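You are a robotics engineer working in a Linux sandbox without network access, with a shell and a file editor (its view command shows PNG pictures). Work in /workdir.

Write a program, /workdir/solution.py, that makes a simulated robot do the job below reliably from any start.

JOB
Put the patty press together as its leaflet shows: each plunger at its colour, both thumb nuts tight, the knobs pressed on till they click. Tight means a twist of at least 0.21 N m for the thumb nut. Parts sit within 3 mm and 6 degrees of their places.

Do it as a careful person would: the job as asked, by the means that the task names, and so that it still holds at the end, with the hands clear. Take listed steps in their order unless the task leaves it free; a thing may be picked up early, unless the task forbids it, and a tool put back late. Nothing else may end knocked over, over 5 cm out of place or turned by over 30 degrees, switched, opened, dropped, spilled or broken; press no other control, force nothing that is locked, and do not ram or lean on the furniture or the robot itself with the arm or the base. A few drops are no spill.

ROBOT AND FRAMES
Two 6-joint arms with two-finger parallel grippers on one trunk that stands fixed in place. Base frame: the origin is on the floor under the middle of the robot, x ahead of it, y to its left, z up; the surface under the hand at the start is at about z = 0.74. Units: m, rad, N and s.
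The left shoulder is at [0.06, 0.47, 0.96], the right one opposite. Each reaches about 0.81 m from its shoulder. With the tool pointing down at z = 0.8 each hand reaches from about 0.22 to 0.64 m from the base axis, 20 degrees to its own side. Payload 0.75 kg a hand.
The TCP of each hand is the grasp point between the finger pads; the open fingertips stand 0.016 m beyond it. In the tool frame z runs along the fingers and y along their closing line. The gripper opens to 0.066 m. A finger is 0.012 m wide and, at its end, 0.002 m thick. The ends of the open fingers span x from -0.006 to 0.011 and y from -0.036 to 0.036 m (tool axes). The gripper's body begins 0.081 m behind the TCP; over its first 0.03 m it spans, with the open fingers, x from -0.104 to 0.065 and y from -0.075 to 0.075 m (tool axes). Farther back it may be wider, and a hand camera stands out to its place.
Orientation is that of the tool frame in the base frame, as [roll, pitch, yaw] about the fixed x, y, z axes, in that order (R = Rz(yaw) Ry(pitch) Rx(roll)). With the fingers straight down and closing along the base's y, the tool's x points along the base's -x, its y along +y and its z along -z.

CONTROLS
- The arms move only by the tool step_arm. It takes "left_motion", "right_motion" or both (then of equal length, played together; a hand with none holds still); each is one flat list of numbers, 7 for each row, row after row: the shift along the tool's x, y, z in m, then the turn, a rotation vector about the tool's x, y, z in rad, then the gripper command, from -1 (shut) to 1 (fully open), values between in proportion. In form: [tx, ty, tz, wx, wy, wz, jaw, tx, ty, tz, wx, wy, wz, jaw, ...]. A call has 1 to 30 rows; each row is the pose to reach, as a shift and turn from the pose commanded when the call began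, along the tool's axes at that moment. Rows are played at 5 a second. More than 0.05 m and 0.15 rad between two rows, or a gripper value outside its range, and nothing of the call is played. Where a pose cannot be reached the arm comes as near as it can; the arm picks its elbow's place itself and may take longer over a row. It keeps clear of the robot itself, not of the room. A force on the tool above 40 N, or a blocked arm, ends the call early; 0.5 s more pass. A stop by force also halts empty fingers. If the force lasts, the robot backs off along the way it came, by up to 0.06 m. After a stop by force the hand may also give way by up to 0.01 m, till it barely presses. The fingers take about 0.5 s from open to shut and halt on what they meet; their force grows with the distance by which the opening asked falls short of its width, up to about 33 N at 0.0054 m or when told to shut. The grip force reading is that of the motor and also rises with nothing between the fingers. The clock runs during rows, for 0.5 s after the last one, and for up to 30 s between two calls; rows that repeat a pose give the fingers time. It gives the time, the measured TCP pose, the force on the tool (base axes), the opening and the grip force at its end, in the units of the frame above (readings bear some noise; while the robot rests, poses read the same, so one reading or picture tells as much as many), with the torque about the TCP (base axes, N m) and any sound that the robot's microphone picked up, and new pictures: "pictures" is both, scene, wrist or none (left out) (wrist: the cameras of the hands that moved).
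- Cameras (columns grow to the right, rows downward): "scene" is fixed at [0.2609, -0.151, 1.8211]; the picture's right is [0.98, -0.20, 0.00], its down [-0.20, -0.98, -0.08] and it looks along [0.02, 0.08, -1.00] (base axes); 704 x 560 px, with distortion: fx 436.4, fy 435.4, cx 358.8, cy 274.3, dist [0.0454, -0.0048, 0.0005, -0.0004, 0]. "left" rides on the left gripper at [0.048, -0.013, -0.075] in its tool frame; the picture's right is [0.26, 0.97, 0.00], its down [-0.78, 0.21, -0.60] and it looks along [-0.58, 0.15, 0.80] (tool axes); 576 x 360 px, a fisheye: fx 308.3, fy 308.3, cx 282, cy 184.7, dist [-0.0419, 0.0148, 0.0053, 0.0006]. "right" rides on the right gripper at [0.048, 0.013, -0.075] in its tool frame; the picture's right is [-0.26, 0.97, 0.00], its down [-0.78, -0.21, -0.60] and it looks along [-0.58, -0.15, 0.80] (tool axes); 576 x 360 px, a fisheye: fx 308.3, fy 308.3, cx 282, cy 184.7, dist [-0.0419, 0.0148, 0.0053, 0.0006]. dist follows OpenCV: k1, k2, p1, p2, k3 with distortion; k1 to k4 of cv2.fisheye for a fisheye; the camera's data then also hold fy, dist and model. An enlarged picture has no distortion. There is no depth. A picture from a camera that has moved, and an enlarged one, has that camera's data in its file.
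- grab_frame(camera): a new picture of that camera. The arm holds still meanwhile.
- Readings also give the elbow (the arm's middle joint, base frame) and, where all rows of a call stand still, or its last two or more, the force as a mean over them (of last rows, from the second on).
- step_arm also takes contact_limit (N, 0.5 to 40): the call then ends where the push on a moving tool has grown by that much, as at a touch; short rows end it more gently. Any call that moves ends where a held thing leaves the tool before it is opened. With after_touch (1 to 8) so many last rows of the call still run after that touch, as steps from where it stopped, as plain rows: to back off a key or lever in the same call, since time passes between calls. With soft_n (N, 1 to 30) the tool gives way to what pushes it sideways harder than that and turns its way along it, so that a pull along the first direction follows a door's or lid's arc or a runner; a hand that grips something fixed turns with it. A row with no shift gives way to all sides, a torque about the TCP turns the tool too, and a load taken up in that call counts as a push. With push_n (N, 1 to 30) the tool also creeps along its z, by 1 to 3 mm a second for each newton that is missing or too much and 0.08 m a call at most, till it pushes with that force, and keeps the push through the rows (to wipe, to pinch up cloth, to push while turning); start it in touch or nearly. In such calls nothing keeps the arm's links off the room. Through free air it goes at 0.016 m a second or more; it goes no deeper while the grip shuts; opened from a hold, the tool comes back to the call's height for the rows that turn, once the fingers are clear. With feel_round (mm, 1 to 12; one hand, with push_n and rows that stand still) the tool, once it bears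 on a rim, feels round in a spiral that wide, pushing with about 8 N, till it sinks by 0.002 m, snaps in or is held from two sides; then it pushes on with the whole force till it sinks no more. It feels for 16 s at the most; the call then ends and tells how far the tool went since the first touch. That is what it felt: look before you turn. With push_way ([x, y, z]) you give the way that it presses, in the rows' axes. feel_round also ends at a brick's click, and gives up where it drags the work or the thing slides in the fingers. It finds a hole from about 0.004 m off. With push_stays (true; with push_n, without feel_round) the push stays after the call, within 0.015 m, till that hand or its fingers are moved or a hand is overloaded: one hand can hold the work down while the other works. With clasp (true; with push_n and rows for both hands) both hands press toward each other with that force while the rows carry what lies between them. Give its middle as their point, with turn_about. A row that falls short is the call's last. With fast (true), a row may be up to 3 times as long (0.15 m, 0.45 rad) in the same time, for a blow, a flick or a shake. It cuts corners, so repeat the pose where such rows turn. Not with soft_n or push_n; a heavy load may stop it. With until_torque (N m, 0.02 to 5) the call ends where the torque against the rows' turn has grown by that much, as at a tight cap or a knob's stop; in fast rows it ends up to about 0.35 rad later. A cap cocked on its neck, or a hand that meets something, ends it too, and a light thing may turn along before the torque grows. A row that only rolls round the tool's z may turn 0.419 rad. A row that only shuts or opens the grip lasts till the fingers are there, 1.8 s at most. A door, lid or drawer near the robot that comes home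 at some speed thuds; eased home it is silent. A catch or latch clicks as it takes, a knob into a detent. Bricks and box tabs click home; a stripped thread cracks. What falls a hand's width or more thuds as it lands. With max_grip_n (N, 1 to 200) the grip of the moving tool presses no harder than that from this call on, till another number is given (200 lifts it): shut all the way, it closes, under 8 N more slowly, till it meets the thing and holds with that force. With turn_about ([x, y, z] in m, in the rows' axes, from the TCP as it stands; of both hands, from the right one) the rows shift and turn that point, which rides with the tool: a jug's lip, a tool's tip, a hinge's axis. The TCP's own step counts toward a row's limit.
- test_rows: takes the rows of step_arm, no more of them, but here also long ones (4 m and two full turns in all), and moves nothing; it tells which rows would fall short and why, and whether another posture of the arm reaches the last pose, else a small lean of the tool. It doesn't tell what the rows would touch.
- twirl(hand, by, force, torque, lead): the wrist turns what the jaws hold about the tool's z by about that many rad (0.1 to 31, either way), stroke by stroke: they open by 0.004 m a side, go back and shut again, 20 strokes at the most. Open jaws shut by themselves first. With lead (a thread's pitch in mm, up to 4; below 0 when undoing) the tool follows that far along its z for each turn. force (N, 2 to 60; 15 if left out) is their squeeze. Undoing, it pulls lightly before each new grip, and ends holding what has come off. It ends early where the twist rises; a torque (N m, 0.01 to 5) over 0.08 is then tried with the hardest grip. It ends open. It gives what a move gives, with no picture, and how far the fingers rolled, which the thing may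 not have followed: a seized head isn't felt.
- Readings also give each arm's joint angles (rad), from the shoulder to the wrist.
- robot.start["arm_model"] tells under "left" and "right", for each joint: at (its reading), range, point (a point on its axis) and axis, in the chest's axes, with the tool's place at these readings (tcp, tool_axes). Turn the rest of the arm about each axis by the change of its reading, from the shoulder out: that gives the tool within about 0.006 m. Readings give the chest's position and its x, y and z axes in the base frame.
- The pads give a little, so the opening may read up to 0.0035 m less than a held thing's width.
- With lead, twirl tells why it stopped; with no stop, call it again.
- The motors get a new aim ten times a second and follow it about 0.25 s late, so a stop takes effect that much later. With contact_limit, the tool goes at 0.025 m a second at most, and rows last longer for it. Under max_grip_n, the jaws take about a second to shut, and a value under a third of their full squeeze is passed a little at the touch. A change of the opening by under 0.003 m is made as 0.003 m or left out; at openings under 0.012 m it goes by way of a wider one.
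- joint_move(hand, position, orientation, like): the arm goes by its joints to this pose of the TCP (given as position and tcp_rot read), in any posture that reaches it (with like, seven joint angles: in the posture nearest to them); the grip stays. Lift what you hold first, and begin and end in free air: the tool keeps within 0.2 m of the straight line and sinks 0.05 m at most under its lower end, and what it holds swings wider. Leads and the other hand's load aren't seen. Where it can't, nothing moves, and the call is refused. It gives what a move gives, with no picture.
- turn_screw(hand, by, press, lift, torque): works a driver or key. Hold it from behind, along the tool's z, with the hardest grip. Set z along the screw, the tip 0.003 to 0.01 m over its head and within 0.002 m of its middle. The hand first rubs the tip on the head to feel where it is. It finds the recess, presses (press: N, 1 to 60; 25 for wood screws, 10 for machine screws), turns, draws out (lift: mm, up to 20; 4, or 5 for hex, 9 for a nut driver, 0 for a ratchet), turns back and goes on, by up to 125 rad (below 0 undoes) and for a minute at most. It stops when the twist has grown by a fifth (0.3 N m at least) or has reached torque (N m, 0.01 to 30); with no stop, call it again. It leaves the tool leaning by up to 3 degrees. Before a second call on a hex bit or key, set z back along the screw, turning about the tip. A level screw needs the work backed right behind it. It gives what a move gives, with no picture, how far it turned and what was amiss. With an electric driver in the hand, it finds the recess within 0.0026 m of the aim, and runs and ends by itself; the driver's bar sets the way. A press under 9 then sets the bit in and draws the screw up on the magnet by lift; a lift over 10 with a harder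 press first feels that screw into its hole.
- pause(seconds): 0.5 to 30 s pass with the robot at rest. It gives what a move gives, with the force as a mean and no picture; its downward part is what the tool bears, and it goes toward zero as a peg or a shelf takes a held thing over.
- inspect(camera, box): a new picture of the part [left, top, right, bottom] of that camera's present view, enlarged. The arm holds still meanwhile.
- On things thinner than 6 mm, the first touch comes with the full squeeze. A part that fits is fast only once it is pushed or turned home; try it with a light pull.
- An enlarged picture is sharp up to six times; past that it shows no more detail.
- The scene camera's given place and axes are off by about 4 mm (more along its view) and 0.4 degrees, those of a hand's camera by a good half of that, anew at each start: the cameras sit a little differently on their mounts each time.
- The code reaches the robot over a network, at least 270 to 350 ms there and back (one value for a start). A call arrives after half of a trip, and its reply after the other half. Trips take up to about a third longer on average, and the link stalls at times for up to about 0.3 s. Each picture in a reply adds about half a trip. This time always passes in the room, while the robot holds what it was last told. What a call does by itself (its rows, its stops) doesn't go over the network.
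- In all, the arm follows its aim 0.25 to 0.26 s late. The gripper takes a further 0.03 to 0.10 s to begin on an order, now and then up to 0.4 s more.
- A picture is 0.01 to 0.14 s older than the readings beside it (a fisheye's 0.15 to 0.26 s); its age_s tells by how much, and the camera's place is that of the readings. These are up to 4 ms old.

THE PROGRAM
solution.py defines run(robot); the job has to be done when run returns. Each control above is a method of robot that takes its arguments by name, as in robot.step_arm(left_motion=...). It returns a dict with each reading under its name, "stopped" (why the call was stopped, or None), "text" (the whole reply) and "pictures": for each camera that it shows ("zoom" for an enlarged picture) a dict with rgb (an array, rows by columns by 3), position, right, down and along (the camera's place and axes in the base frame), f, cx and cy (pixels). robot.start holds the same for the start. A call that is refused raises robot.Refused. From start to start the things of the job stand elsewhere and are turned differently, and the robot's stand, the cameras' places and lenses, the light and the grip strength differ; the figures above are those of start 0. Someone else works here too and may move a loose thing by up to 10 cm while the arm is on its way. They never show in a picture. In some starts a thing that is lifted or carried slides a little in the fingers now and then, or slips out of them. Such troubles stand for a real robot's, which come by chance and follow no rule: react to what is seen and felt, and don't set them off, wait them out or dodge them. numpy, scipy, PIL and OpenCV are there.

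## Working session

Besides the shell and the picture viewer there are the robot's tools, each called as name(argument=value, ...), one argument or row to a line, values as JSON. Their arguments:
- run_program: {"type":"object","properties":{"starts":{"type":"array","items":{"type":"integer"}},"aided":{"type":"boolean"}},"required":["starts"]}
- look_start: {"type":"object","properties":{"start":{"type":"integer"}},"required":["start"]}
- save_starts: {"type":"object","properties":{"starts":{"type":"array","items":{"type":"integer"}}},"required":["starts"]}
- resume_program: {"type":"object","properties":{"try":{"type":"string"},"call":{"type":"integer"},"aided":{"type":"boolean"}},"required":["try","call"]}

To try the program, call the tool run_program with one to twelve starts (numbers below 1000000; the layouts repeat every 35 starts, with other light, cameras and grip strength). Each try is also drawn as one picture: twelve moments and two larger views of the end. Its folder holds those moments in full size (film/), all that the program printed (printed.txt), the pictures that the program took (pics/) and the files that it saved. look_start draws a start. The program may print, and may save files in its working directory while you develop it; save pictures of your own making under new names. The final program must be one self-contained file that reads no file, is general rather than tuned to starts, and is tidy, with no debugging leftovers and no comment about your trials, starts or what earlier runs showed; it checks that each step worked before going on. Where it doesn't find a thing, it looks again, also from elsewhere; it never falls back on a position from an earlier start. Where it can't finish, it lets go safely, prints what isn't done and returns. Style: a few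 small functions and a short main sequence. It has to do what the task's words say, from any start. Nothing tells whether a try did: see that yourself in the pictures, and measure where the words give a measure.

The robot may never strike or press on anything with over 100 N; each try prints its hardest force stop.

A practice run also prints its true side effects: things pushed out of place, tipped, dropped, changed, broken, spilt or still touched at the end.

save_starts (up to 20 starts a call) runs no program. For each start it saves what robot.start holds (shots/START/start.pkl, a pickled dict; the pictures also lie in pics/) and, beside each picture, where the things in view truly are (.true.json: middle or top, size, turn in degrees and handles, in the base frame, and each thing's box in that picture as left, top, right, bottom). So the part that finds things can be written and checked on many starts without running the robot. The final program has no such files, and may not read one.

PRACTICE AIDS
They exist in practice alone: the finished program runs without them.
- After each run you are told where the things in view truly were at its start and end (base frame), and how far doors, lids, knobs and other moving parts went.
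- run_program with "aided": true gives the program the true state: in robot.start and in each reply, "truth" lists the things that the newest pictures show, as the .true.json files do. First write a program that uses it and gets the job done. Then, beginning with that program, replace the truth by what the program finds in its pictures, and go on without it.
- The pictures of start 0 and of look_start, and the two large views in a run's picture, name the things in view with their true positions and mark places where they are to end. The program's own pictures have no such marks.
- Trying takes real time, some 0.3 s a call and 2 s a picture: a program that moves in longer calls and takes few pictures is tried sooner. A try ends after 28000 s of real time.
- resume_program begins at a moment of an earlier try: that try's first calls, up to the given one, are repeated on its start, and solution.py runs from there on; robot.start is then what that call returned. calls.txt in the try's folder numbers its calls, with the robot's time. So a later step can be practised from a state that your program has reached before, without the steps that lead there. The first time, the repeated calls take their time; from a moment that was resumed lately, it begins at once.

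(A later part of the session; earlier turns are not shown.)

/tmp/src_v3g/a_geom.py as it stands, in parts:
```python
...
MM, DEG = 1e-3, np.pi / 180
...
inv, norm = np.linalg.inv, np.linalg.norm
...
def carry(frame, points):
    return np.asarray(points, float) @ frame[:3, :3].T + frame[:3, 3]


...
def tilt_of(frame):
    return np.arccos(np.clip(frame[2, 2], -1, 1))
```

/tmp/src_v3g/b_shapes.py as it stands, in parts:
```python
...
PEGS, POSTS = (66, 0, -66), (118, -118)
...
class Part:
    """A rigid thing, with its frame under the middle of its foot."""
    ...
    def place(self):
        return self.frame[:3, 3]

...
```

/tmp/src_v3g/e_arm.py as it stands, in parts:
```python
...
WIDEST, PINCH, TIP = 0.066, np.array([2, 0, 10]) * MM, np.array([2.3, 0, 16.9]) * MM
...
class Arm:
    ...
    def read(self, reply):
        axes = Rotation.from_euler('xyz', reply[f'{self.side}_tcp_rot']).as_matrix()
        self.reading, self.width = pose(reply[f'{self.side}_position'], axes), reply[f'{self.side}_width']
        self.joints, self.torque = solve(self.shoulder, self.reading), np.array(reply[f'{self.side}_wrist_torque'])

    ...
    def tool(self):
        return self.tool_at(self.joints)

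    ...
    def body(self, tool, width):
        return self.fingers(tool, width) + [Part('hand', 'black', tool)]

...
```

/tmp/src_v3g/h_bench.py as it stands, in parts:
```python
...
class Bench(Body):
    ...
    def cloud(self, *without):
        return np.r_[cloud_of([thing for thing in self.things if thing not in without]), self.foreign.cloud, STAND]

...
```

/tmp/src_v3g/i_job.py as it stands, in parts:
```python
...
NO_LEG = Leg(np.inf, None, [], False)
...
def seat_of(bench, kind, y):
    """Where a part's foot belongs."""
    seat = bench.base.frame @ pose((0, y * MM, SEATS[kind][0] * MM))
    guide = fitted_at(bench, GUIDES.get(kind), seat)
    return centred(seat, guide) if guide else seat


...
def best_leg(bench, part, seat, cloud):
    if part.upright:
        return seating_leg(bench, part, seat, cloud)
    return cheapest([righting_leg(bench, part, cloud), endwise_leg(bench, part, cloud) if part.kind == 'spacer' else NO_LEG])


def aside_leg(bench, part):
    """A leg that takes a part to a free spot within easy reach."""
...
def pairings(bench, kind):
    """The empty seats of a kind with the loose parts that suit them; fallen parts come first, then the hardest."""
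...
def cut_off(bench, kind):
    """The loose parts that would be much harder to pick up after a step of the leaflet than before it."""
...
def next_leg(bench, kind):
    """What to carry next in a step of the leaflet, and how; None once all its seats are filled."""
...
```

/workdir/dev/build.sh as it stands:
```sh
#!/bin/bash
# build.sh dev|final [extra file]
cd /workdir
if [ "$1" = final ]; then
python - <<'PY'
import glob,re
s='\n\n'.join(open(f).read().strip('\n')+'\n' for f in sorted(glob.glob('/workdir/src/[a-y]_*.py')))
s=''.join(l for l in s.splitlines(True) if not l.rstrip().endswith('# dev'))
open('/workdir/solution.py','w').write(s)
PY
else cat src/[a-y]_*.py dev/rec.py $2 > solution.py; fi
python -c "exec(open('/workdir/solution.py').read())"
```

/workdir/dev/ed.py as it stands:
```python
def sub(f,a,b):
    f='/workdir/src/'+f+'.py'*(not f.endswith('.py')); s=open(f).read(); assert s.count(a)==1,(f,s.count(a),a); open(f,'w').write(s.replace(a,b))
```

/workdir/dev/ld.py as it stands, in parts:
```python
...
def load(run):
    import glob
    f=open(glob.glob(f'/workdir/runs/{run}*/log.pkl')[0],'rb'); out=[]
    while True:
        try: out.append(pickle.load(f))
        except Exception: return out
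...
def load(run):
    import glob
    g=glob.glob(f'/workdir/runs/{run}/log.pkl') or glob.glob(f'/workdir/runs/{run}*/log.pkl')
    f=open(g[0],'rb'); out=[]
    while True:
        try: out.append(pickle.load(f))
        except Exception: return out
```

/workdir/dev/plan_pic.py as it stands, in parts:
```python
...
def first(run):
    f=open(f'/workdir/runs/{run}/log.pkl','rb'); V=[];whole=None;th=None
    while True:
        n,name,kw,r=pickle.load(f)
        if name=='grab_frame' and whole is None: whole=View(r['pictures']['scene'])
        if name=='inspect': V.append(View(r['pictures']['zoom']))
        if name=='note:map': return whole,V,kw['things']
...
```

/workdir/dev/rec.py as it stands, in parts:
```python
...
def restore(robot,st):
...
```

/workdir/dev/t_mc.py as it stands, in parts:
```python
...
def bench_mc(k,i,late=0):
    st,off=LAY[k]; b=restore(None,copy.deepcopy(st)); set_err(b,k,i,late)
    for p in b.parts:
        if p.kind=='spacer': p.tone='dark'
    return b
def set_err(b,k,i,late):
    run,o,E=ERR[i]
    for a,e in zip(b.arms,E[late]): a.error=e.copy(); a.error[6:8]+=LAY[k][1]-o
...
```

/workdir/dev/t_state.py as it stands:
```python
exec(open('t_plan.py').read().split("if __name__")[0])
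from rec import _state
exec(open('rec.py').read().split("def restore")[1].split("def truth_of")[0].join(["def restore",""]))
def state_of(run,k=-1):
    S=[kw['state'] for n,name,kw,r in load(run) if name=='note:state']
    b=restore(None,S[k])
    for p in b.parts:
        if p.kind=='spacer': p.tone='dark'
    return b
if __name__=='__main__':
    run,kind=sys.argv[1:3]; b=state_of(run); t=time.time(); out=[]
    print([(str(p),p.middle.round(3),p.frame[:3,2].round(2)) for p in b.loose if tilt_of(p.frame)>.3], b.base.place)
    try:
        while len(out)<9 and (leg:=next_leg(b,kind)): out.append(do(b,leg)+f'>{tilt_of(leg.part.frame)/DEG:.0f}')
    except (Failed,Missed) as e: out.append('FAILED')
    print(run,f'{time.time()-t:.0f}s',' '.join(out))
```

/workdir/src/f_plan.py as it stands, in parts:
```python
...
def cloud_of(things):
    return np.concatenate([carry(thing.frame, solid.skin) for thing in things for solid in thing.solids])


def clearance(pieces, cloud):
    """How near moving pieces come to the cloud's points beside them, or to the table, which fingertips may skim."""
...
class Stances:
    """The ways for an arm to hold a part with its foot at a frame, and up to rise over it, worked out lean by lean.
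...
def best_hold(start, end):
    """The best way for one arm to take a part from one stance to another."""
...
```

```bash
cd /workdir/dev; export OMP_NUM_THREADS=1; cat > tmp1.py <<'E'
exec(open("t_mc.py").read().rsplit("if __name__",1)[0])
def eff(b,p,cl): 
    h=min((best_hold(*[Stances(a,p,p.frame,cl)]*2) for a in b.arms),key=lambda h:h.cost)
    return f'{h.cost:.0f}'+('' if h.arm is None else f'({180-tilt_of(h.tool)/DEG:.0f}h{carry(inv(p.frame)@h.tool,PINCH)[2]*1e3:.0f})')
for i in (0,7,36,51):
    b=bench_mc(7,i); ring=[p for p in b.parts if p.kind=='ring' and p.place[0]>.62 and abs(p.place[1])<.03][0]
    for late in (0,1):
        set_err(b,7,i,late); before=b.cloud(*b.loose)
        af=lambda kind: cloud_of([Part(kind, None, seat_of(b, kind, y)) for y in PEGS])
        print(i,late,b.arms[0].error.round(3),'bare',eff(b,ring,before),'loose',eff(b,ring,b.cloud(ring)),'discs',eff(b,ring,np.r_[before,af('disc')]),'rings',eff(b,ring,np.r_[before,af('ring')]),flush=True)
    set_err(b,7,i,0)
    while leg:=next_leg(b,'disc'): print('  ',do(b,leg),end='')
    set_err(b,7,i,1); print()
    for p,seat in pairings(b,'ring'):
        leg=best_leg(b,p,seat,b.cloud(p)); print('   ',p.place[:2].round(3),seat[1,3].round(3),round(leg.cost,1),leg.seated,[round(h.cost,1) for h in leg.team])
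E
time python tmp1.py
```

```text
0 0 [-0.017 -0.002  0.001  0.031 -0.031  0.022 -0.013  0.002 -0.001] bare 9(56h29) loose 9(56h29) discs 11(52h35) rings inf
0 1 [-0.012  0.005  0.001  0.031 -0.044  0.028 -0.017  0.002  0.004] bare 10(56h29) loose 10(56h29) discs 11(52h35) rings inf
   di:24,24h10(2)   di:12,12h11(1)   di:0,0h10(0)
    [0.631 0.013] 0.011 11.1 True [np.float64(11.1)]
    [0.66  0.283] 0.077 0.9 True [np.float64(0.9)]
    [0.302 0.434] 0.143 0.5 True [np.float64(0.5)]
7 0 [ 0.015 -0.003  0.004 -0.051 -0.011 -0.07  -0.009  0.005 -0.001] bare 8(52h29) loose 8(52h29) discs 9(52h29) rings inf
7 1 [ 0.023 -0.    -0.002 -0.05  -0.001 -0.064 -0.014  0.001  0.001] bare 10(52h35) loose 10(52h35) discs 12(52h35) rings inf
   di:24,24h10(2)   di:12,12h11(1)   di:0,0h10(0)
    [0.631 0.013] 0.011 10.9 True [np.float64(10.9)]
    [0.66  0.283] 0.077 0.7 True [np.float64(0.7)]
    [0.302 0.434] 0.143 0.5 True [np.float64(0.5)]
36 0 [ 0.002  0.004 -0.002  0.06  -0.008 -0.033 -0.022 -0.009  0.002] bare 10(56h29) loose 10(56h29) discs 12(52h35) rings inf
36 1 [-0.013  0.019 -0.021  0.046 -0.011 -0.047 -0.017  0.001  0.004] bare 10(56h29) loose 10(56h29) discs 13(52h35) rings inf
   di:24,24h10(2)   di:12,12h11(1)   di:0,0h10(0)
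    [0.631 0.013] 0.011 11.7 True [np.float64(11.7)]
    [0.66  0.283] 0.077 0.8 True [np.float64(0.8)]
    [0.302 0.434] 0.143 0.6 True [np.float64(0.6)]
51 0 [-0.003 -0.005  0.001 -0.023  0.004 -0.034 -0.003  0.007 -0.002] bare 7(48h29) loose 7(48h29) discs 7(48h29) rings 34(56h35)
51 1 [ 0.007 -0.002  0.01  -0.021 -0.026 -0.029 -0.012  0.005  0.004] bare 10(56h29) loose 10(56h29) discs 13(56h35) rings inf
   di:24,24h10(2)   di:12,12h11(1)   di:0,0h10(0)
    [0.631 0.013] 0.011 12.5 True [np.float64(12.5)]
    [0.66  0.283] 0.077 0.7 True [np.float64(0.7)]
    [0.302 0.434] 0.143 0.5 True [np.float64(0.5)]
real	1m34.231s
user	1m32.177s
sys	0m0.166s
```

```bash
cd /workdir/dev; export OMP_NUM_THREADS=1; python - <<'E'
from ed import sub
sub('i_job',"if part.kind not in (kind, 'bar') and not part.moves","if part.kind != 'bar' and not part.moves")
sub('i_job','''    """Legs that would serve a step, the most wanted first."""
    yield from (aside_leg(bench, part) for part in cut_off(bench, kind))
    yield from (best_leg(bench, part, seat, bench.cloud(part)) for part, seat in pairs)
''','''    """Legs that would serve a step, the most wanted first: no part may be left where it will be cut off."""
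    urgent = cut_off(bench, kind)
    pairs = sorted(pairs, key=lambda pair: pair[0] not in urgent)
    yield from (aside_leg(bench, part) for part in urgent if part is not pairs[0][0])
    for part, seat in pairs:
        yield best_leg(bench, part, seat, bench.cloud(part))
        yield aside_leg(bench, part) if part in urgent else NO_LEG
''')
E
time python t_mc.py plan 6 7
```

```text
7 0 89s 20 ri:52,52h35(11) pl*:0,0h50(0) kn*:0,0h19(0) kn*:0,0h19(0)
7 10 79s 20 pl:44,44h50(7) pl*:0,0h50(0) kn*:0,0h19(0) kn*:0,0h19(0)
7 20 76s 20 pl:48,48h50(8) pl*:0,0h50(0) kn*:0,0h19(0) kn*:0,0h19(0)
7 31 80s 20 pl:48,48h50(8) pl*:0,0h50(0) kn*:0,0h19(0) kn*:0,0h19(0)
7 41 80s 20 ri:52,52h29(8) pl:44,44h50(7) pl*:0,0h50(0) kn*:0,0h19(0) kn*:0,0h19(0)
7 51 80s 21 ri*:56,56h35(12) pl*:0,0h50(0) kn*:0,0h19(0) kn*:0,0h19(0)
real	8m6.893s
user	7m58.838s
sys	0m0.235s
```

```bash
cd /workdir/dev; export OMP_NUM_THREADS=1; (nohup python t_mc.py plan 2 2 11 4 14 20 23 21 8 13 0 1 3 5 6 9 10 12 15 16 17 18 19 22 24 > /tmp/mc_all.txt 2>&1 &); awk '$1>=122 && $1<=165' ../runs/041_start253/log.txt | cut -c1-230; sed -n 125,142p ../runs/041_start253/calls.txt | cut -c1-200
```

```text
127 survey kept 17
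127 survey 17 [0.52 -0.08 0.74] []
127 plan ring 4.88 [[left 44.00 44.00 [0.70 0.77] [0.89 0.46]]] 
127 route 20.17 2
129 mount [0.66 0.65] [-0.71 -0.44 0.26]
129 locate left 0.79 339 [-1.77 2.55 -1.24 -0.20 -0.27 0.13] [0.38 0.33 0.25 0.11 0.15 0.14]
129 refit ring 0.81 [-0.02 -0.03 0.00 0.00 0.00 0.00] 224
130 mount [0.63 0.65] [-1.03 -0.56 0.19]
130 locate left 0.67 333 [-0.01 0.36 0.37 -0.22 -0.27 0.08] [0.29 0.30 0.18 0.11 0.15 0.13]
130 refit ring 0.69 [-0.06 0.04 0.00 0.00 0.00 0.00] 260
131 align 0 [[-0.01 0.02 -1.05 -8.23 -0.13 4.65]] [-0.84]
132 descent [[0.59 -1.34 4.07]]
136 OFF 7.46 False
137 align 4 [[-1.09 -0.48 0.82 -8.29 5.24 5.94]] [-2.45]
138 closed [54.20]
139 OFF 16.37 False
139 MISSED the left hand met something 
140 OFF 16.48 False
142 route 21.02 2
153 survey kept 16
153 survey 17 [0.52 -0.08 0.74] []
153 plan ring 5.29 [[left 44.00 44.00 [0.83 -2.31] [0.78 -2.36]]] 
153 route 20.34 2
155 mount [0.65 0.66] [1.27 -2.51 -0.07]
155 locate left 0.84 696 [1.46 -1.49 1.03 0.29 0.42 -0.03] [0.18 0.17 0.32 0.10 0.11 0.06]
155 refit ring 0.81 [0.01 -0.02 0.00 0.00 0.00 0.00] 296
156 mount [0.64 0.65] [0.85 -2.46 -0.00]
156 locate left 0.83 691 [0.53 0.47 0.21 0.30 0.26 0.13] [0.10 0.11 0.21 0.08 0.09 0.05]
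156 refit ring 0.83 [-0.00 -0.01 0.00 0.00 0.00 0.00] 355
157 align 0 [[-0.72 -0.51 0.83 -1.91 3.36 3.97]] [-0.24]
158 descent [[0.22 0.06 0.93]]
159 align 0 [[0.08 0.03 1.19 -2.76 4.96 1.24]] [0.06]
160 closed [54.20]
161 route 34.69 5
162 grip ring 0.79 [493] [-1.74 -1.37 0.78 -0.82 0.65 0.02]
162 locate left 0.91 465 [-0.59 -1.28 -0.24 -0.08 0.06 -0.19] [0.21 0.26 0.30 0.11 0.14 0.05]
162 refit disc 0.00 [0.15 0.59 -0.00 -0.00 0.00 0.00] 7
163 grip ring 0.89 [493] [-0.01 -0.37 -0.27 -0.44 -0.20 0.05]
163 locate left 0.89 484 [0.81 0.22 1.11 -0.00 -0.20 0.08] [0.14 0.20 0.24 0.09 0.11 0.04]
125 355.5 s inspect
126 356.1 s inspect
127 356.6 s inspect
128 364.4 s step_arm
129 368.5 s step_arm
130 370.9 s step_arm
131 373.0 s step_arm
132 376.6 s step_arm
133 378.6 s step_arm
134 380.4 s step_arm
135 382.3 s step_arm
136 384.1 s step_arm
137 386.0 s step_arm
138 387.6 s step_arm
139 389.7 s step_arm
140 391.8 s step_arm
141 393.4 s step_arm
142 396.1 s step_arm
```

```bash
cd /workdir/dev; export OMP_NUM_THREADS=1; cat jr.py | head -20; cat > tmp2.py <<'E'
exec(open("t_state.py").read().rsplit("if __name__",1)[0])
L=load('041_start253')
for n,name,kw,r in L:
    if name=='step_arm' and 128<=n<=142: print(n,r['left_position'],r['left_wrist_force'],np.array(r['left_joint angles']).round(3),r['left_width'],r['stopped'])
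    if name=='note:state' and 127<=n<=128: st=kw['state']
b=restore(None,st); arm=b.arms[0]
for n,name,kw,r in L:
    if name=='note:sight' and n==130: arm.error=kw['error']; print(arm.error.round(3))
    if name=='step_arm' and n in (132,135,137,138,139):
        arm.read(r); ring=min((p for p in b.parts if p.kind=='ring'),key=lambda p:norm(p.place-arm.tool[:3,3]))
        print(n,arm.tool[:3,3].round(4),[(str(t),[round(clearance([pc],cloud_of([t]))*1e3) for pc in arm.body(arm.tool,arm.width)]) for t in b.things if t is not ring and min(clearance([pc],cloud_of([t])) for pc in arm.body(arm.tool,arm.width))<.03], ring.place.round(3))
print([(str(p),p.place[:2].round(3).tolist()) for p in b.things])
for n,name,kw,r in L:
    if n in (130,146,147,148,149,150,151,152,153) and r and r.get('truth'): print(n,[(t['name'],t['centre']) for t in r['truth'] if abs(t['centre'][1]-.1)<.2 and t['centre'][0]>.48])
E
python tmp2.py
```

```text
exec(open('lib.py').read())
import sys
def trace(run,side,lo,hi):
    L=load(run); cmd=None
    for n,name,kw,r in L:
        if name=='joint_move' and kw['hand']==side: cmd=pose(kw['position'],Rotation.from_euler('xyz',kw['orientation']).as_matrix())
        if name=='step_arm' and f'{side}_motion' in kw:
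            rows=np.reshape(kw[f'{side}_motion'],(-1,7)); C=[cmd@pose(x[:3],turn(x[3:6])) for x in rows]; cmd=C[-1]
            rd=pose(r[f'{side}_position'],Rotation.from_euler('xyz',r[f'{side}_tcp_rot']).as_matrix())
            if lo<=n<=hi:
                qc=solve(SHOULDERS[side],cmd); q=solve(SHOULDERS[side],rd)
                print(n,len(rows),'t%.1f'%r['time'],'qc',qc[1:3].round(3),qc[3:5].round(2),'q-qc',((q-qc)*1e3).round().astype(int),'z',round(rd[2,3]*1e3-740,1),'zc',round(cmd[2,3]*1e3-740,1),'F',r[f'{side}_wrist_force'],r['stopped'] or '', [l[:150] for l in r['text'].splitlines() if 'short' in l or 'reach' in l])
            if r['stopped']: cmd=rd
if __name__=='__main__': trace(sys.argv[1],sys.argv[2],int(sys.argv[3]),int(sys.argv[4]))
128 [0.5848, 0.3707, 0.9675] [-7.5, -0.1, -1.1] [ 0.052  0.387  0.     1.436  0.447  0.979 -0.517] 0.0659 None
129 [0.6185, 0.0863, 0.8208] [-6.0, 3.7, 0.2] [ 0.497  0.949  0.     1.051  0.738  0.553 -0.922] 0.0659 None
130 [0.6288, 0.0725, 0.8044] [-1.2, 0.6, -0.2] [ 0.51   1.047  0.     0.906  0.684  0.585 -0.85 ] 0.0659 None
131 [0.6293, 0.0703, 0.8075] [-8.5, 4.4, 0.7] [ 0.513  1.051  0.     0.887  0.658  0.6   -0.822] 0.0659 None
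132 [0.6409, 0.0523, 0.7779] [8.4, -3.9, -2.0] [ 0.527  1.223  0.     0.637  0.592  0.658 -0.735] 0.0659 None
133 [0.6418, 0.0524, 0.7784] [10.0, -5.6, -2.5] [ 0.527  1.223  0.     0.639  0.593  0.653 -0.731] 0.0659 None
134 [0.6423, 0.0519, 0.7811] [-6.5, 4.5, -0.8] [ 0.527  1.222  0.     0.63   0.586  0.66  -0.723] 0.0659 None
135 [0.6437, 0.0489, 0.787] [8.0, -4.4, -1.7] [ 0.531  1.222  0.     0.616  0.585  0.661 -0.716] 0.0659 None
136 [0.6443, 0.0496, 0.7887] [-14.7, 7.6, 3.3] [ 0.529  1.225  0.     0.602  0.578  0.677 -0.719] 0.0659 None
137 [0.6425, 0.0514, 0.7811] [5.9, -3.7, -0.1] [ 0.529  1.227  0.     0.621  0.581  0.665 -0.726] 0.0659 None
138 [0.6424, 0.0518, 0.7807] [5.1, -2.7, 0.2] [ 0.529  1.227  0.     0.621  0.578  0.665 -0.723] 0.0542 None
139 [0.6392, 0.0539, 0.7848] [13.9, -8.5, -5.5] [ 0.529  1.208  0.     0.635  0.557  0.691 -0.705] 0.0538 None
140 [0.6355, 0.0565, 0.789] [1.5, -0.6, -2.9] [ 0.529  1.196  0.     0.634  0.527  0.73  -0.674] 0.0538 None
141 [0.6365, 0.0561, 0.7901] [0.3, 0.0, -1.5] [ 0.529  1.194  0.     0.634  0.529  0.726 -0.677] 0.064 None
142 [0.6234, 0.077, 0.8204] [0.7, -0.5, -1.0] [ 0.51   1.009  0.     0.904  0.593  0.656 -0.77 ] 0.064 None
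[-0.024 -0.008  0.     0.082 -0.018  0.017 -0.    -0.001 -0.007]
132 [0.6381 0.0448 0.7735] [('base', [40, 17, 17])] [0.642 0.039 0.74 ]
135 [0.6409 0.0414 0.7827] [('base', [40, 17, 17])] [0.642 0.039 0.74 ]
137 [0.6398 0.044  0.7768] [('base', [40, 18, 18])] [0.642 0.039 0.74 ]
138 [0.6397 0.0444 0.7764] [('base', [40, 24, 18])] [0.642 0.039 0.74 ]
139 [0.6368 0.0468 0.7805] [('base', [40, 23, 17])] [0.642 0.039 0.74 ]
[('base', [0.524, -0.075]), ('bar', [0.418, 0.013]), ('disc', [0.524, -0.075]), ('disc', [0.525, -0.009]), ('disc', [0.525, -0.141]), ('ring', [0.642, 0.039]), ('ring', [0.379, 0.2]), ('spacer', [0.609, -0.195]), ('spacer', [0.435, -0.238]), ('red plunger', [0.505, -0.255]), ('yellow plunger', [0.371, -0.25]), ('green plunger', [0.54, -0.34]), ('red knob', [0.351, -0.358]), ('yellow knob', [0.42, -0.346]), ('green knob', [0.551, -0.41]), ('nut', [0.36, -0.149]), ('nut', [0.359, -0.042]), ('ring', [0.313, 0.111])]
130 [('ejector disc', [0.52, -0.009, 0.761]), ('mould ring', [0.637, 0.039, 0.761]), ('ejector disc', [0.52, -0.075, 0.761])]
146 [('ejector disc', [0.52, -0.009, 0.761]), ('mould ring', [0.629, 0.05, 0.761]), ('ejector disc', [0.52, -0.075, 0.761])]
147 [('ejector disc', [0.52, -0.009, 0.761]), ('mould ring', [0.629, 0.05, 0.761]), ('ejector disc', [0.52, -0.075, 0.761])]
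148 [('ejector disc', [0.52, -0.009, 0.761]), ('mould ring', [0.629, 0.05, 0.761]), ('ejector disc', [0.52, -0.075, 0.761])]
149 [('ejector disc', [0.52, -0.009, 0.761]), ('mould ring', [0.629, 0.05, 0.761]), ('ejector disc', [0.52, -0.075, 0.761])]
150 [('ejector disc', [0.52, -0.009, 0.761]), ('mould ring', [0.629, 0.05, 0.761]), ('ejector disc', [0.52, -0.075, 0.761])]
151 [('ejector disc', [0.52, -0.009, 0.761]), ('mould ring', [0.629, 0.05, 0.761]), ('ejector disc', [0.52, -0.075, 0.761])]
152 [('ejector disc', [0.52, -0.009, 0.761]), ('mould ring', [0.629, 0.05, 0.761]), ('ejector disc', [0.52, -0.075, 0.761])]
153 [('ejector disc', [0.52, -0.009, 0.761]), ('mould ring', [0.629, 0.05, 0.761]), ('ejector disc', [0.52, -0.075, 0.761])]
```

```bash
sleep 570; cat /tmp/mc_all.txt
```

```text
2 0 131s 21 di*:0,0h11(0) di*:20,20h11(1) ri:44,44h35(10) ri*:0,0h29(0) sp*:24,24h41(1)
2 51 141s 21 di*:0,0h11(0) di*:20,20h11(1) ri:44,44h35(10) ri*:0,0h29(0) sp*:24,24h41(1)
11 0 76s 19 ri:48,48h29(7) pl*:0,0h50(0) kn*:0,0h19(0)
11 51 77s 19 ri:48,48h29(7) pl*:0,0h50(0) kn*:0,0h19(0)
```

```bash
cd /workdir/dev; export OMP_NUM_THREADS=1; for r in 024_start2 026_start37 022_start11; do grep ' plan ' ../runs/$r/log.txt | awk '{print $3,$4,$5,$6,$7,$8,$NF}' | tr '\n' ';' | cut -c1-900; echo; echo; done; sleep 500; cat /tmp/mc_all.txt
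```

```text
disc 3.01 [[left 0.00 0.00 [1.44 relay;disc 4.61 [[left 28.00 28.00 [2.27 relay;disc 4.90 [[left 24.00 24.00 [0.86 -2.40]]];disc 1.09 [[right 16.00 16.00 [0.84 -0.93]]];disc 0.00 [[right 0.00 0.00 [1.66 2.38]]];ring 2.30 [[left 0.00 0.00 [1.69 relay;ring 2.09 [[left 28.00 28.00 [1.49 -2.35]]];ring 12.21 [[left 48.00 48.00 [0.74 relay;ring 0.30 [[right 12.00 12.00 [0.90 -0.48]]];ring 0.00 [[right 0.00 0.00 [1.65 -1.46]]];red plunger 1.50 [[right 24.00 24.00 -0.07]]];green plunger 0.42 [[right 16.00 16.00 -0.30]]];yellow plunger 0.47 [[right 12.00 12.00 -0.28]]];spacer 2.75 [[right 24.00 24.00 [0.79 -0.74]]];spacer 1.46 [[left 20.00 20.00 [1.54 0.25]]];bar 2.15 [[left 28.00 28.00 [1.52 -1.24]]];nut 5.56 [[left 28.00 28.00 [1.30 -0.78]]];nut 3.15 [[right 12.00 12.00 [1.84 -2.10]]];red knob 2.56 [[right 28.00 28.00 0.18]]];yellow knob 0.71 [[right 16.00 16.00 -0.06]]];green knob 0.11 [[right


disc 2.89 [[left 0.00 0.00 [2.05 relay;disc 2.93 [[left 16.00 16.00 [1.70 relay;disc 5.45 [[left 24.00 24.00 [0.83 -2.40]]];disc 0.75 [[right 16.00 16.00 [0.90 -0.91]]];disc 0.00 [[right 0.00 0.00 [1.68 2.39]]];ring 5.11 [[left 40.00 40.00 [0.68 0.42]]];ring 6.38 [[right 44.00 44.00 [0.69 -1.85]]];ring 2.42 [[left 0.00 0.00 [1.70 relay;ring 2.16 [[left 28.00 28.00 [1.49 -2.34]]];ring 0.42 [[right 16.00 16.00 [0.88 -0.91]]];red plunger 1.77 [[right 28.00 28.00 -0.60]]];green plunger 0.43 [[right 16.00 16.00 -0.28]]];yellow plunger 0.64 [[right 16.00 16.00 -0.49]]];spacer 2.94 [[right 24.00 24.00 [0.75 -0.70]]];spacer 1.46 [[left 20.00 20.00 [1.52 0.27]]];bar 2.37 [[left 28.00 28.00 [1.50 -1.23]]];nut 5.62 [[left 28.00 28.00 [1.29 -0.76]]];nut 3.20 [[right 8.00 8.00 [1.86 -2.04]]];red knob 2.50 [[right 28.00 28.00 -0.30]]];yellow knob 0.73 [[right 16.00 16.00 -0.02]]];green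 knob 0.11 [[rig


disc 2.00 [[left 32.00 32.00 [1.13 0.02]]];disc 0.66 [[left 20.00 20.00 [0.88 0.02]]];disc 0.78 [[left 8.00 8.00 [1.82 -2.34]]];ring 6.12 [[left 44.00 44.00 [0.72 -1.41]]];ring 1.14 [[right 20.00 20.00 [1.27 2.48]]];ring 0.11 [[left 8.00 8.00 [1.33 0.61]]];ring 0.40 [[left 12.00 12.00 [0.87 0.65]]];red plunger 2.27 [[right 4.00 4.00 relay;yellow plunger 3.37 [[right 32.00 32.00 0.35]]];green plunger 0.95 [[right 20.00 20.00 -0.17]]];green plunger 1.03 [[right 24.00 24.00 0.55]]];red plunger 0.24 [[left 12.00 12.00 0.24]]];spacer 5.12 [[right 40.00 40.00 [0.76 -1.08]]];spacer 0.85 [[left 4.00 4.00 [2.03 0.41]]];bar 2.55 [[left 4.00 4.00 [1.50 -1.05]]];nut 5.20 [[right 24.00 24.00 [1.73 -1.27]]];nut 3.39 [[left 4.00 4.00 [1.82 0.03]]];red knob 2.37 [[right 0.00 0.00 relay;yellow knob 3.04 [[right 36.00 36.00 0.35]]];green knob 0.95 [[right 24.00 24.00 0.04]]];red knob 0.29 [[left 12.00 12.


2 0 131s 21 di*:0,0h11(0) di*:20,20h11(1) ri:44,44h35(10) ri*:0,0h29(0) sp*:24,24h41(1)
2 51 141s 21 di*:0,0h11(0) di*:20,20h11(1) ri:44,44h35(10) ri*:0,0h29(0) sp*:24,24h41(1)
11 0 76s 19 ri:48,48h29(7) pl*:0,0h50(0) kn*:0,0h19(0)
11 51 77s 19 ri:48,48h29(7) pl*:0,0h50(0) kn*:0,0h19(0)
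4 0 413s 24 di*:12,12h11(0) di*:0,0h10(0) ri*:0,0h29(0) sp*:20,20h41(1) ri*:52,52h29(7) pl*:16,16h50(1) kn*:0,0h19(0)
4 51 218s 23 di*:12,12h11(0) di*:0,0h10(0) ri*:0,0h29(0) ri*:56,56h35(12) ri:40,40h29(8) pl*:20,20h50(1) kn*:0,0h19(0)
14 0 91s 20 pl:44,44h50(7) pl*:24,24h50(1) pl*:0,0h50(0) kn*:0,0h19(0)
14 51 89s 20 pl:44,44h50(7) pl*:28,28h50(2) pl*:0,0h50(0) kn*:0,0h19(0)
20 0 94s 20 pl*:0,0h50(0) kn*:0,0h19(0) kn*:0,0h19(0)
```

```bash
cd /workdir/dev; for r in 022_start4 026_start39; do grep ' plan ' ../runs/$r/log.txt | awk '{print $3,$4,$5,$6,$7,$NF}' | tr '\n' ';' | cut -c1-1200; echo; echo; done; sleep 570; tail -n +10 /tmp/mc_all.txt
```

```text
disc 4.62 [[left 40.00 40.00 -0.43]]];disc 5.21 [[right 36.00 36.00 -1.82]]];disc 7.31 [[left 12.00 12.00 relay;disc 4.96 [[right 40.00 40.00 -0.36]]];ring 3.66 [[left 0.00 0.00 relay;ring 3.66 [[left 0.00 0.00 relay;ring 2.27 [[left 28.00 28.00 -2.39]]];ring 18.70 [[left 52.00 52.00 relay;ring 9.17 [[left 40.00 40.00 0.66]]];ring 1.53 [[right 24.00 24.00 2.20]]];red plunger 5.33 [[right 0.00 relay;red plunger 3.34 [[left 36.00 -0.68]]];yellow plunger 2.89 [[right 32.00 -0.29]]];green plunger 0.72 [[right 20.00 -0.21]]];spacer 1.75 [[left 24.00 24.00 0.48]]];spacer 1.45 [[right 16.00 16.00 -0.63]]];bar 3.25 [[left 36.00 36.00 -1.31]]];bar 4.88 [[left 36.00 36.00 -1.41]]];nut 6.37 [[left 28.00 28.00 -0.59]]];nut 5.39 [[right 24.00 24.00 -1.44]]];red knob 3.68 [[right 0.00 relay;red knob 1.68 [[left 32.00 -0.04]]];yellow knob 2.81 [[right 32.00 -0.25]]];green knob 0.94 [[right 24.00 0.03]]];


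disc 6.51 [[left 12.00 12.00 relay;disc 4.33 [[left 40.00 40.00 -0.44]]];disc 4.98 [[left 0.00 0.00 relay;disc 5.63 [[left 40.00 40.00 1.82]]];disc 2.98 [[right 20.00 20.00 2.28]]];ring 3.63 [[left 0.00 0.00 relay;ring 2.43 [[left 32.00 32.00 -2.30]]];ring 13.89 [[left 52.00 52.00 relay;ring 3.99 [[right 36.00 36.00 -0.34]]];ring 1.15 [[right 20.00 20.00 -0.65]]];red plunger 4.86 [[right 20.00 relay;yellow plunger 2.88 [[right 32.00 0.35]]];red plunger 2.20 [[left 28.00 0.48]]];green plunger 0.72 [[right 20.00 -0.18]]];spacer 1.75 [[left 24.00 24.00 0.49]]];spacer 1.36 [[right 16.00 16.00 -0.41]]];bar 3.62 [[left 36.00 36.00 -1.25]]];bar 3.78 [[left 36.00 36.00 -1.25]]];bar 4.66 [[left 36.00 36.00 -1.26]]];nut 6.31 [[left 28.00 28.00 -0.81]]];nut 5.39 [[right 24.00 24.00 -1.41]]];red knob 3.68 [[right 0.00 relay;yellow knob 2.87 [[right 36.00 -0.53]]];red knob 1.68 [[left 32.00 -0.03]]];green knob 0.94 [[right 24.00 0.05]]];


20 51 83s 20 pl*:0,0h50(0) kn*:0,0h19(0) kn*:0,0h19(0)
<string>:16: RuntimeWarning: invalid value encountered in arccos
23 0 78s 19 ri*:0,0h29(0) sp*:44,44h41(6)
23 51 79s 19 ri*:0,0h29(0) sp*:44,44h41(6)
21 0 77s 21 pl*:0,0h50(0) pl*:8,8h50(0) sp*:40,40h41(5) kn*:0,0h19(0)
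21 51 76s 21 pl*:0,0h50(0) pl*:12,12h50(0) sp*:40,40h41(5) kn*:0,0h19(0)
8 0 79s 19 di*:8,8h11(0) sp*:12,12h41(0)
8 51 78s 19 di*:4,4h10(0) sp*:12,12h41(0)
```

```bash
sleep 575; tail -n +10 /tmp/mc_all.txt | wc -l
```

```text
16
```

```bash
sleep 575; tail -n +10 /tmp/mc_all.txt | wc -l
```

```text
24
```

```bash
sleep 575; tail -n +10 /tmp/mc_all.txt
```

```text
20 51 83s 20 pl*:0,0h50(0) kn*:0,0h19(0) kn*:0,0h19(0)
<string>:16: RuntimeWarning: invalid value encountered in arccos
23 0 78s 19 ri*:0,0h29(0) sp*:44,44h41(6)
23 51 79s 19 ri*:0,0h29(0) sp*:44,44h41(6)
21 0 77s 21 pl*:0,0h50(0) pl*:8,8h50(0) sp*:40,40h41(5) kn*:0,0h19(0)
21 51 76s 21 pl*:0,0h50(0) pl*:12,12h50(0) sp*:40,40h41(5) kn*:0,0h19(0)
8 0 79s 19 di*:8,8h11(0) sp*:12,12h41(0)
8 51 78s 19 di*:4,4h10(0) sp*:12,12h41(0)
13 0 82s 20 pl*:0,0h50(0) kn*:0,0h19(0) kn*:0,0h19(0)
13 51 80s 20 pl*:0,0h50(0) kn*:0,0h19(0) kn*:0,0h19(0)
0 0 71s 18 ri*:12,12h29(0)
0 51 61s 18 ri*:12,12h29(0)
1 0 57s 17 
1 51 56s 17 
3 0 69s 20 pl*:0,0h50(0) kn*:0,0h19(0) kn*:0,0h19(0)
3 51 69s 20 pl*:4,4h50(0) kn*:0,0h19(0) kn*:0,0h19(0)
5 0 114s 19 di*:0,0h10(0) sp*:36,36h41(4)
5 51 116s 19 di*:0,0h10(0) sp*:36,36h41(4)
6 0 77s 17 
6 51 72s 17 
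9 0 60s 17 
9 51 61s 17 
10 0 74s 19 di*:0,0h10(0) sp*:32,32h41(2)
10 51 74s 19 di*:0,0h10(0) sp*:32,32h41(2)
12 0 129s 21 pl*:0,0h50(0) sp*:12,12h41(0) kn*:0,0h19(0) kn*:0,0h19(0)
12 51 127s 21 pl*:0,0h50(0) sp*:12,12h41(0) kn*:0,0h19(0) kn*:0,0h19(0)
15 0 87s 20 pl*:32,32h50(7) kn*:0,0h19(0) kn*:0,0h19(0)
15 51 92s 20 pl*:32,32h50(7) kn*:0,0h19(0) kn*:0,0h19(0)
16 0 55s 17 
16 51 54s 17 
```

```bash
cd /workdir/dev; for r in 035_start23 035_start21 022_start8 024_start5 024_start10 024_start12 026_start37; do echo -n "$r: "; grep ' plan .*relay' ../runs/$r/log.txt | awk '{print $3,$4}' | tr '\n' ';'; echo; done; grep -h MISSED ../runs/022_start4/log.txt ../runs/026_start39/log.txt; grep -B12 -A3 'MISSED' ../runs/026_start39/log.txt | cut -c1-200 | tail -60
```

```text
035_start23: ring 2.00;spacer 8.16;
035_start21: red plunger;yellow plunger;spacer 8.79;red knob;red knob;
022_start8: disc 2.72;spacer 3.96;
024_start5: disc 2.02;spacer 2.82;
024_start10: disc 2.21;spacer 4.87;
024_start12: red plunger;spacer 4.17;red knob;yellow knob;
026_start37: disc 2.89;disc 2.93;ring 2.42;
152 MISSED the ring is not where it was
633 MISSED the bar does not go on
451 MISSED the bar is not where it was
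476 MISSED stopped in row 5 (left hand): the held thing left the tool; the commanded pose is now the measured one
438 mount [0.54 0.67] [-3.90 -0.51 2.21]
438 locate right 0.84 456 [0.21 -0.04 1.68 -0.03 -0.25 0.02] [0.27 0.26 0.31 0.14 0.15 0.09]
438 refit spacer 0.89 [-0.05 -0.60 0.06 -0.08 0.05 -0.00] 71
438 placed spacer [0.00 0.00 0.65] 0.89 true [0.57, -0.143, 0.781] tilt 0 yaw -171.0
438 route 36.10 3
449 survey kept 17
449 survey 17 [0.58 -0.03 0.74] []
449 plan bar 3.62 [[left 36.00 36.00 [1.60 1.70] [0.87 1.34]] [right 24.00 24.00 [1.39 -1.43] [0.95 -1.25]]] 
449 route 34.30 1
451 mount [0.60 0.58] [-2.70 4.46 3.41]
451 locate left 0.49 611 [1.82 -0.52 1.24 -0.05 0.39 0.21] [0.43 0.69 0.51 0.11 0.18 0.11]
451 refit bar 0.18 [-3.08 -1.85 0.00 0.00 0.00 -1.66] 275
451 MISSED the bar is not where it was
453 route 40.00 1
464 survey kept 16
464 survey 17 [0.58 -0.03 0.74] []
--
468 refit bar 1.00 [0.02 -0.03 0.00 0.00 0.00 -0.05] 322
469 mount [0.66 0.57] [-2.65 4.38 3.53]
469 locate left 0.83 554 [0.33 0.26 -0.07 0.09 0.04 -0.14] [0.14 0.33 0.25 0.08 0.13 0.05]
469 refit bar 0.99 [-0.01 -0.00 0.00 0.00 0.00 -0.01] 289
469 mount [0.65 0.66] [-4.35 -0.43 2.82]
469 locate right 0.97 496 [0.49 -0.53 -0.47 -0.20 -0.09 0.16] [0.12 0.16 0.18 0.07 0.13 0.05]
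469 refit bar 0.99 [0.03 -0.02 0.00 0.00 0.00 0.01] 331
471 align 1 [[0.23 -0.34 -0.04 -3.02 5.71 6.72] [-0.68 0.98 0.14 1.11 1.96 1.31]] [-0.07 -0.18]
472 descent [[0.79 -0.89 0.09] [0.11 1.49 1.23]]
474 align 1 [[-0.92 -0.36 0.49 -3.11 1.93 0.22] [0.49 0.00 0.54 0.80 -0.84 -0.56]] [0.53 0.46]
475 closed [31.90 31.90]
476 TEXT [stopped in row 5 (left hand): the held thing left the tool; the commanded pose is now the measured one]
476 MISSED stopped in row 5 (left hand): the held thing left the tool; the commanded pose is now the measured one
477 OFF 6.65 True
477 route 21.65 1
478 grip bar 0.98 [327] [0.02 -1.88 -11.69 -5.74 -0.77 -0.09]
```

```bash
sleep 420; tail -n 12 /tmp/mc_all.txt; grep -c FAILED /tmp/mc_all.txt; pgrep -f t_mc.py; cd /workdir; dev/build.sh dev; rm -rf /tmp/src_v3h; cp -r src /tmp/src_v3h
```

```text
12 51 127s 21 pl*:0,0h50(0) sp*:12,12h41(0) kn*:0,0h19(0) kn*:0,0h19(0)
15 0 87s 20 pl*:32,32h50(7) kn*:0,0h19(0) kn*:0,0h19(0)
15 51 92s 20 pl*:32,32h50(7) kn*:0,0h19(0) kn*:0,0h19(0)
16 0 55s 17 
16 51 54s 17 
17 0 65s 18 ri*:0,0h29(0)
17 51 62s 18 ri*:0,0h29(0)
18 0 64s 18 kn*:0,0h19(0)
18 51 61s 18 kn*:0,0h19(0)
19 0 65s 17 
19 51 62s 17 
22 0 81s 20 pl*:0,0h50(0) kn*:0,0h19(0) kn*:0,0h19(0)
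0
18234
```

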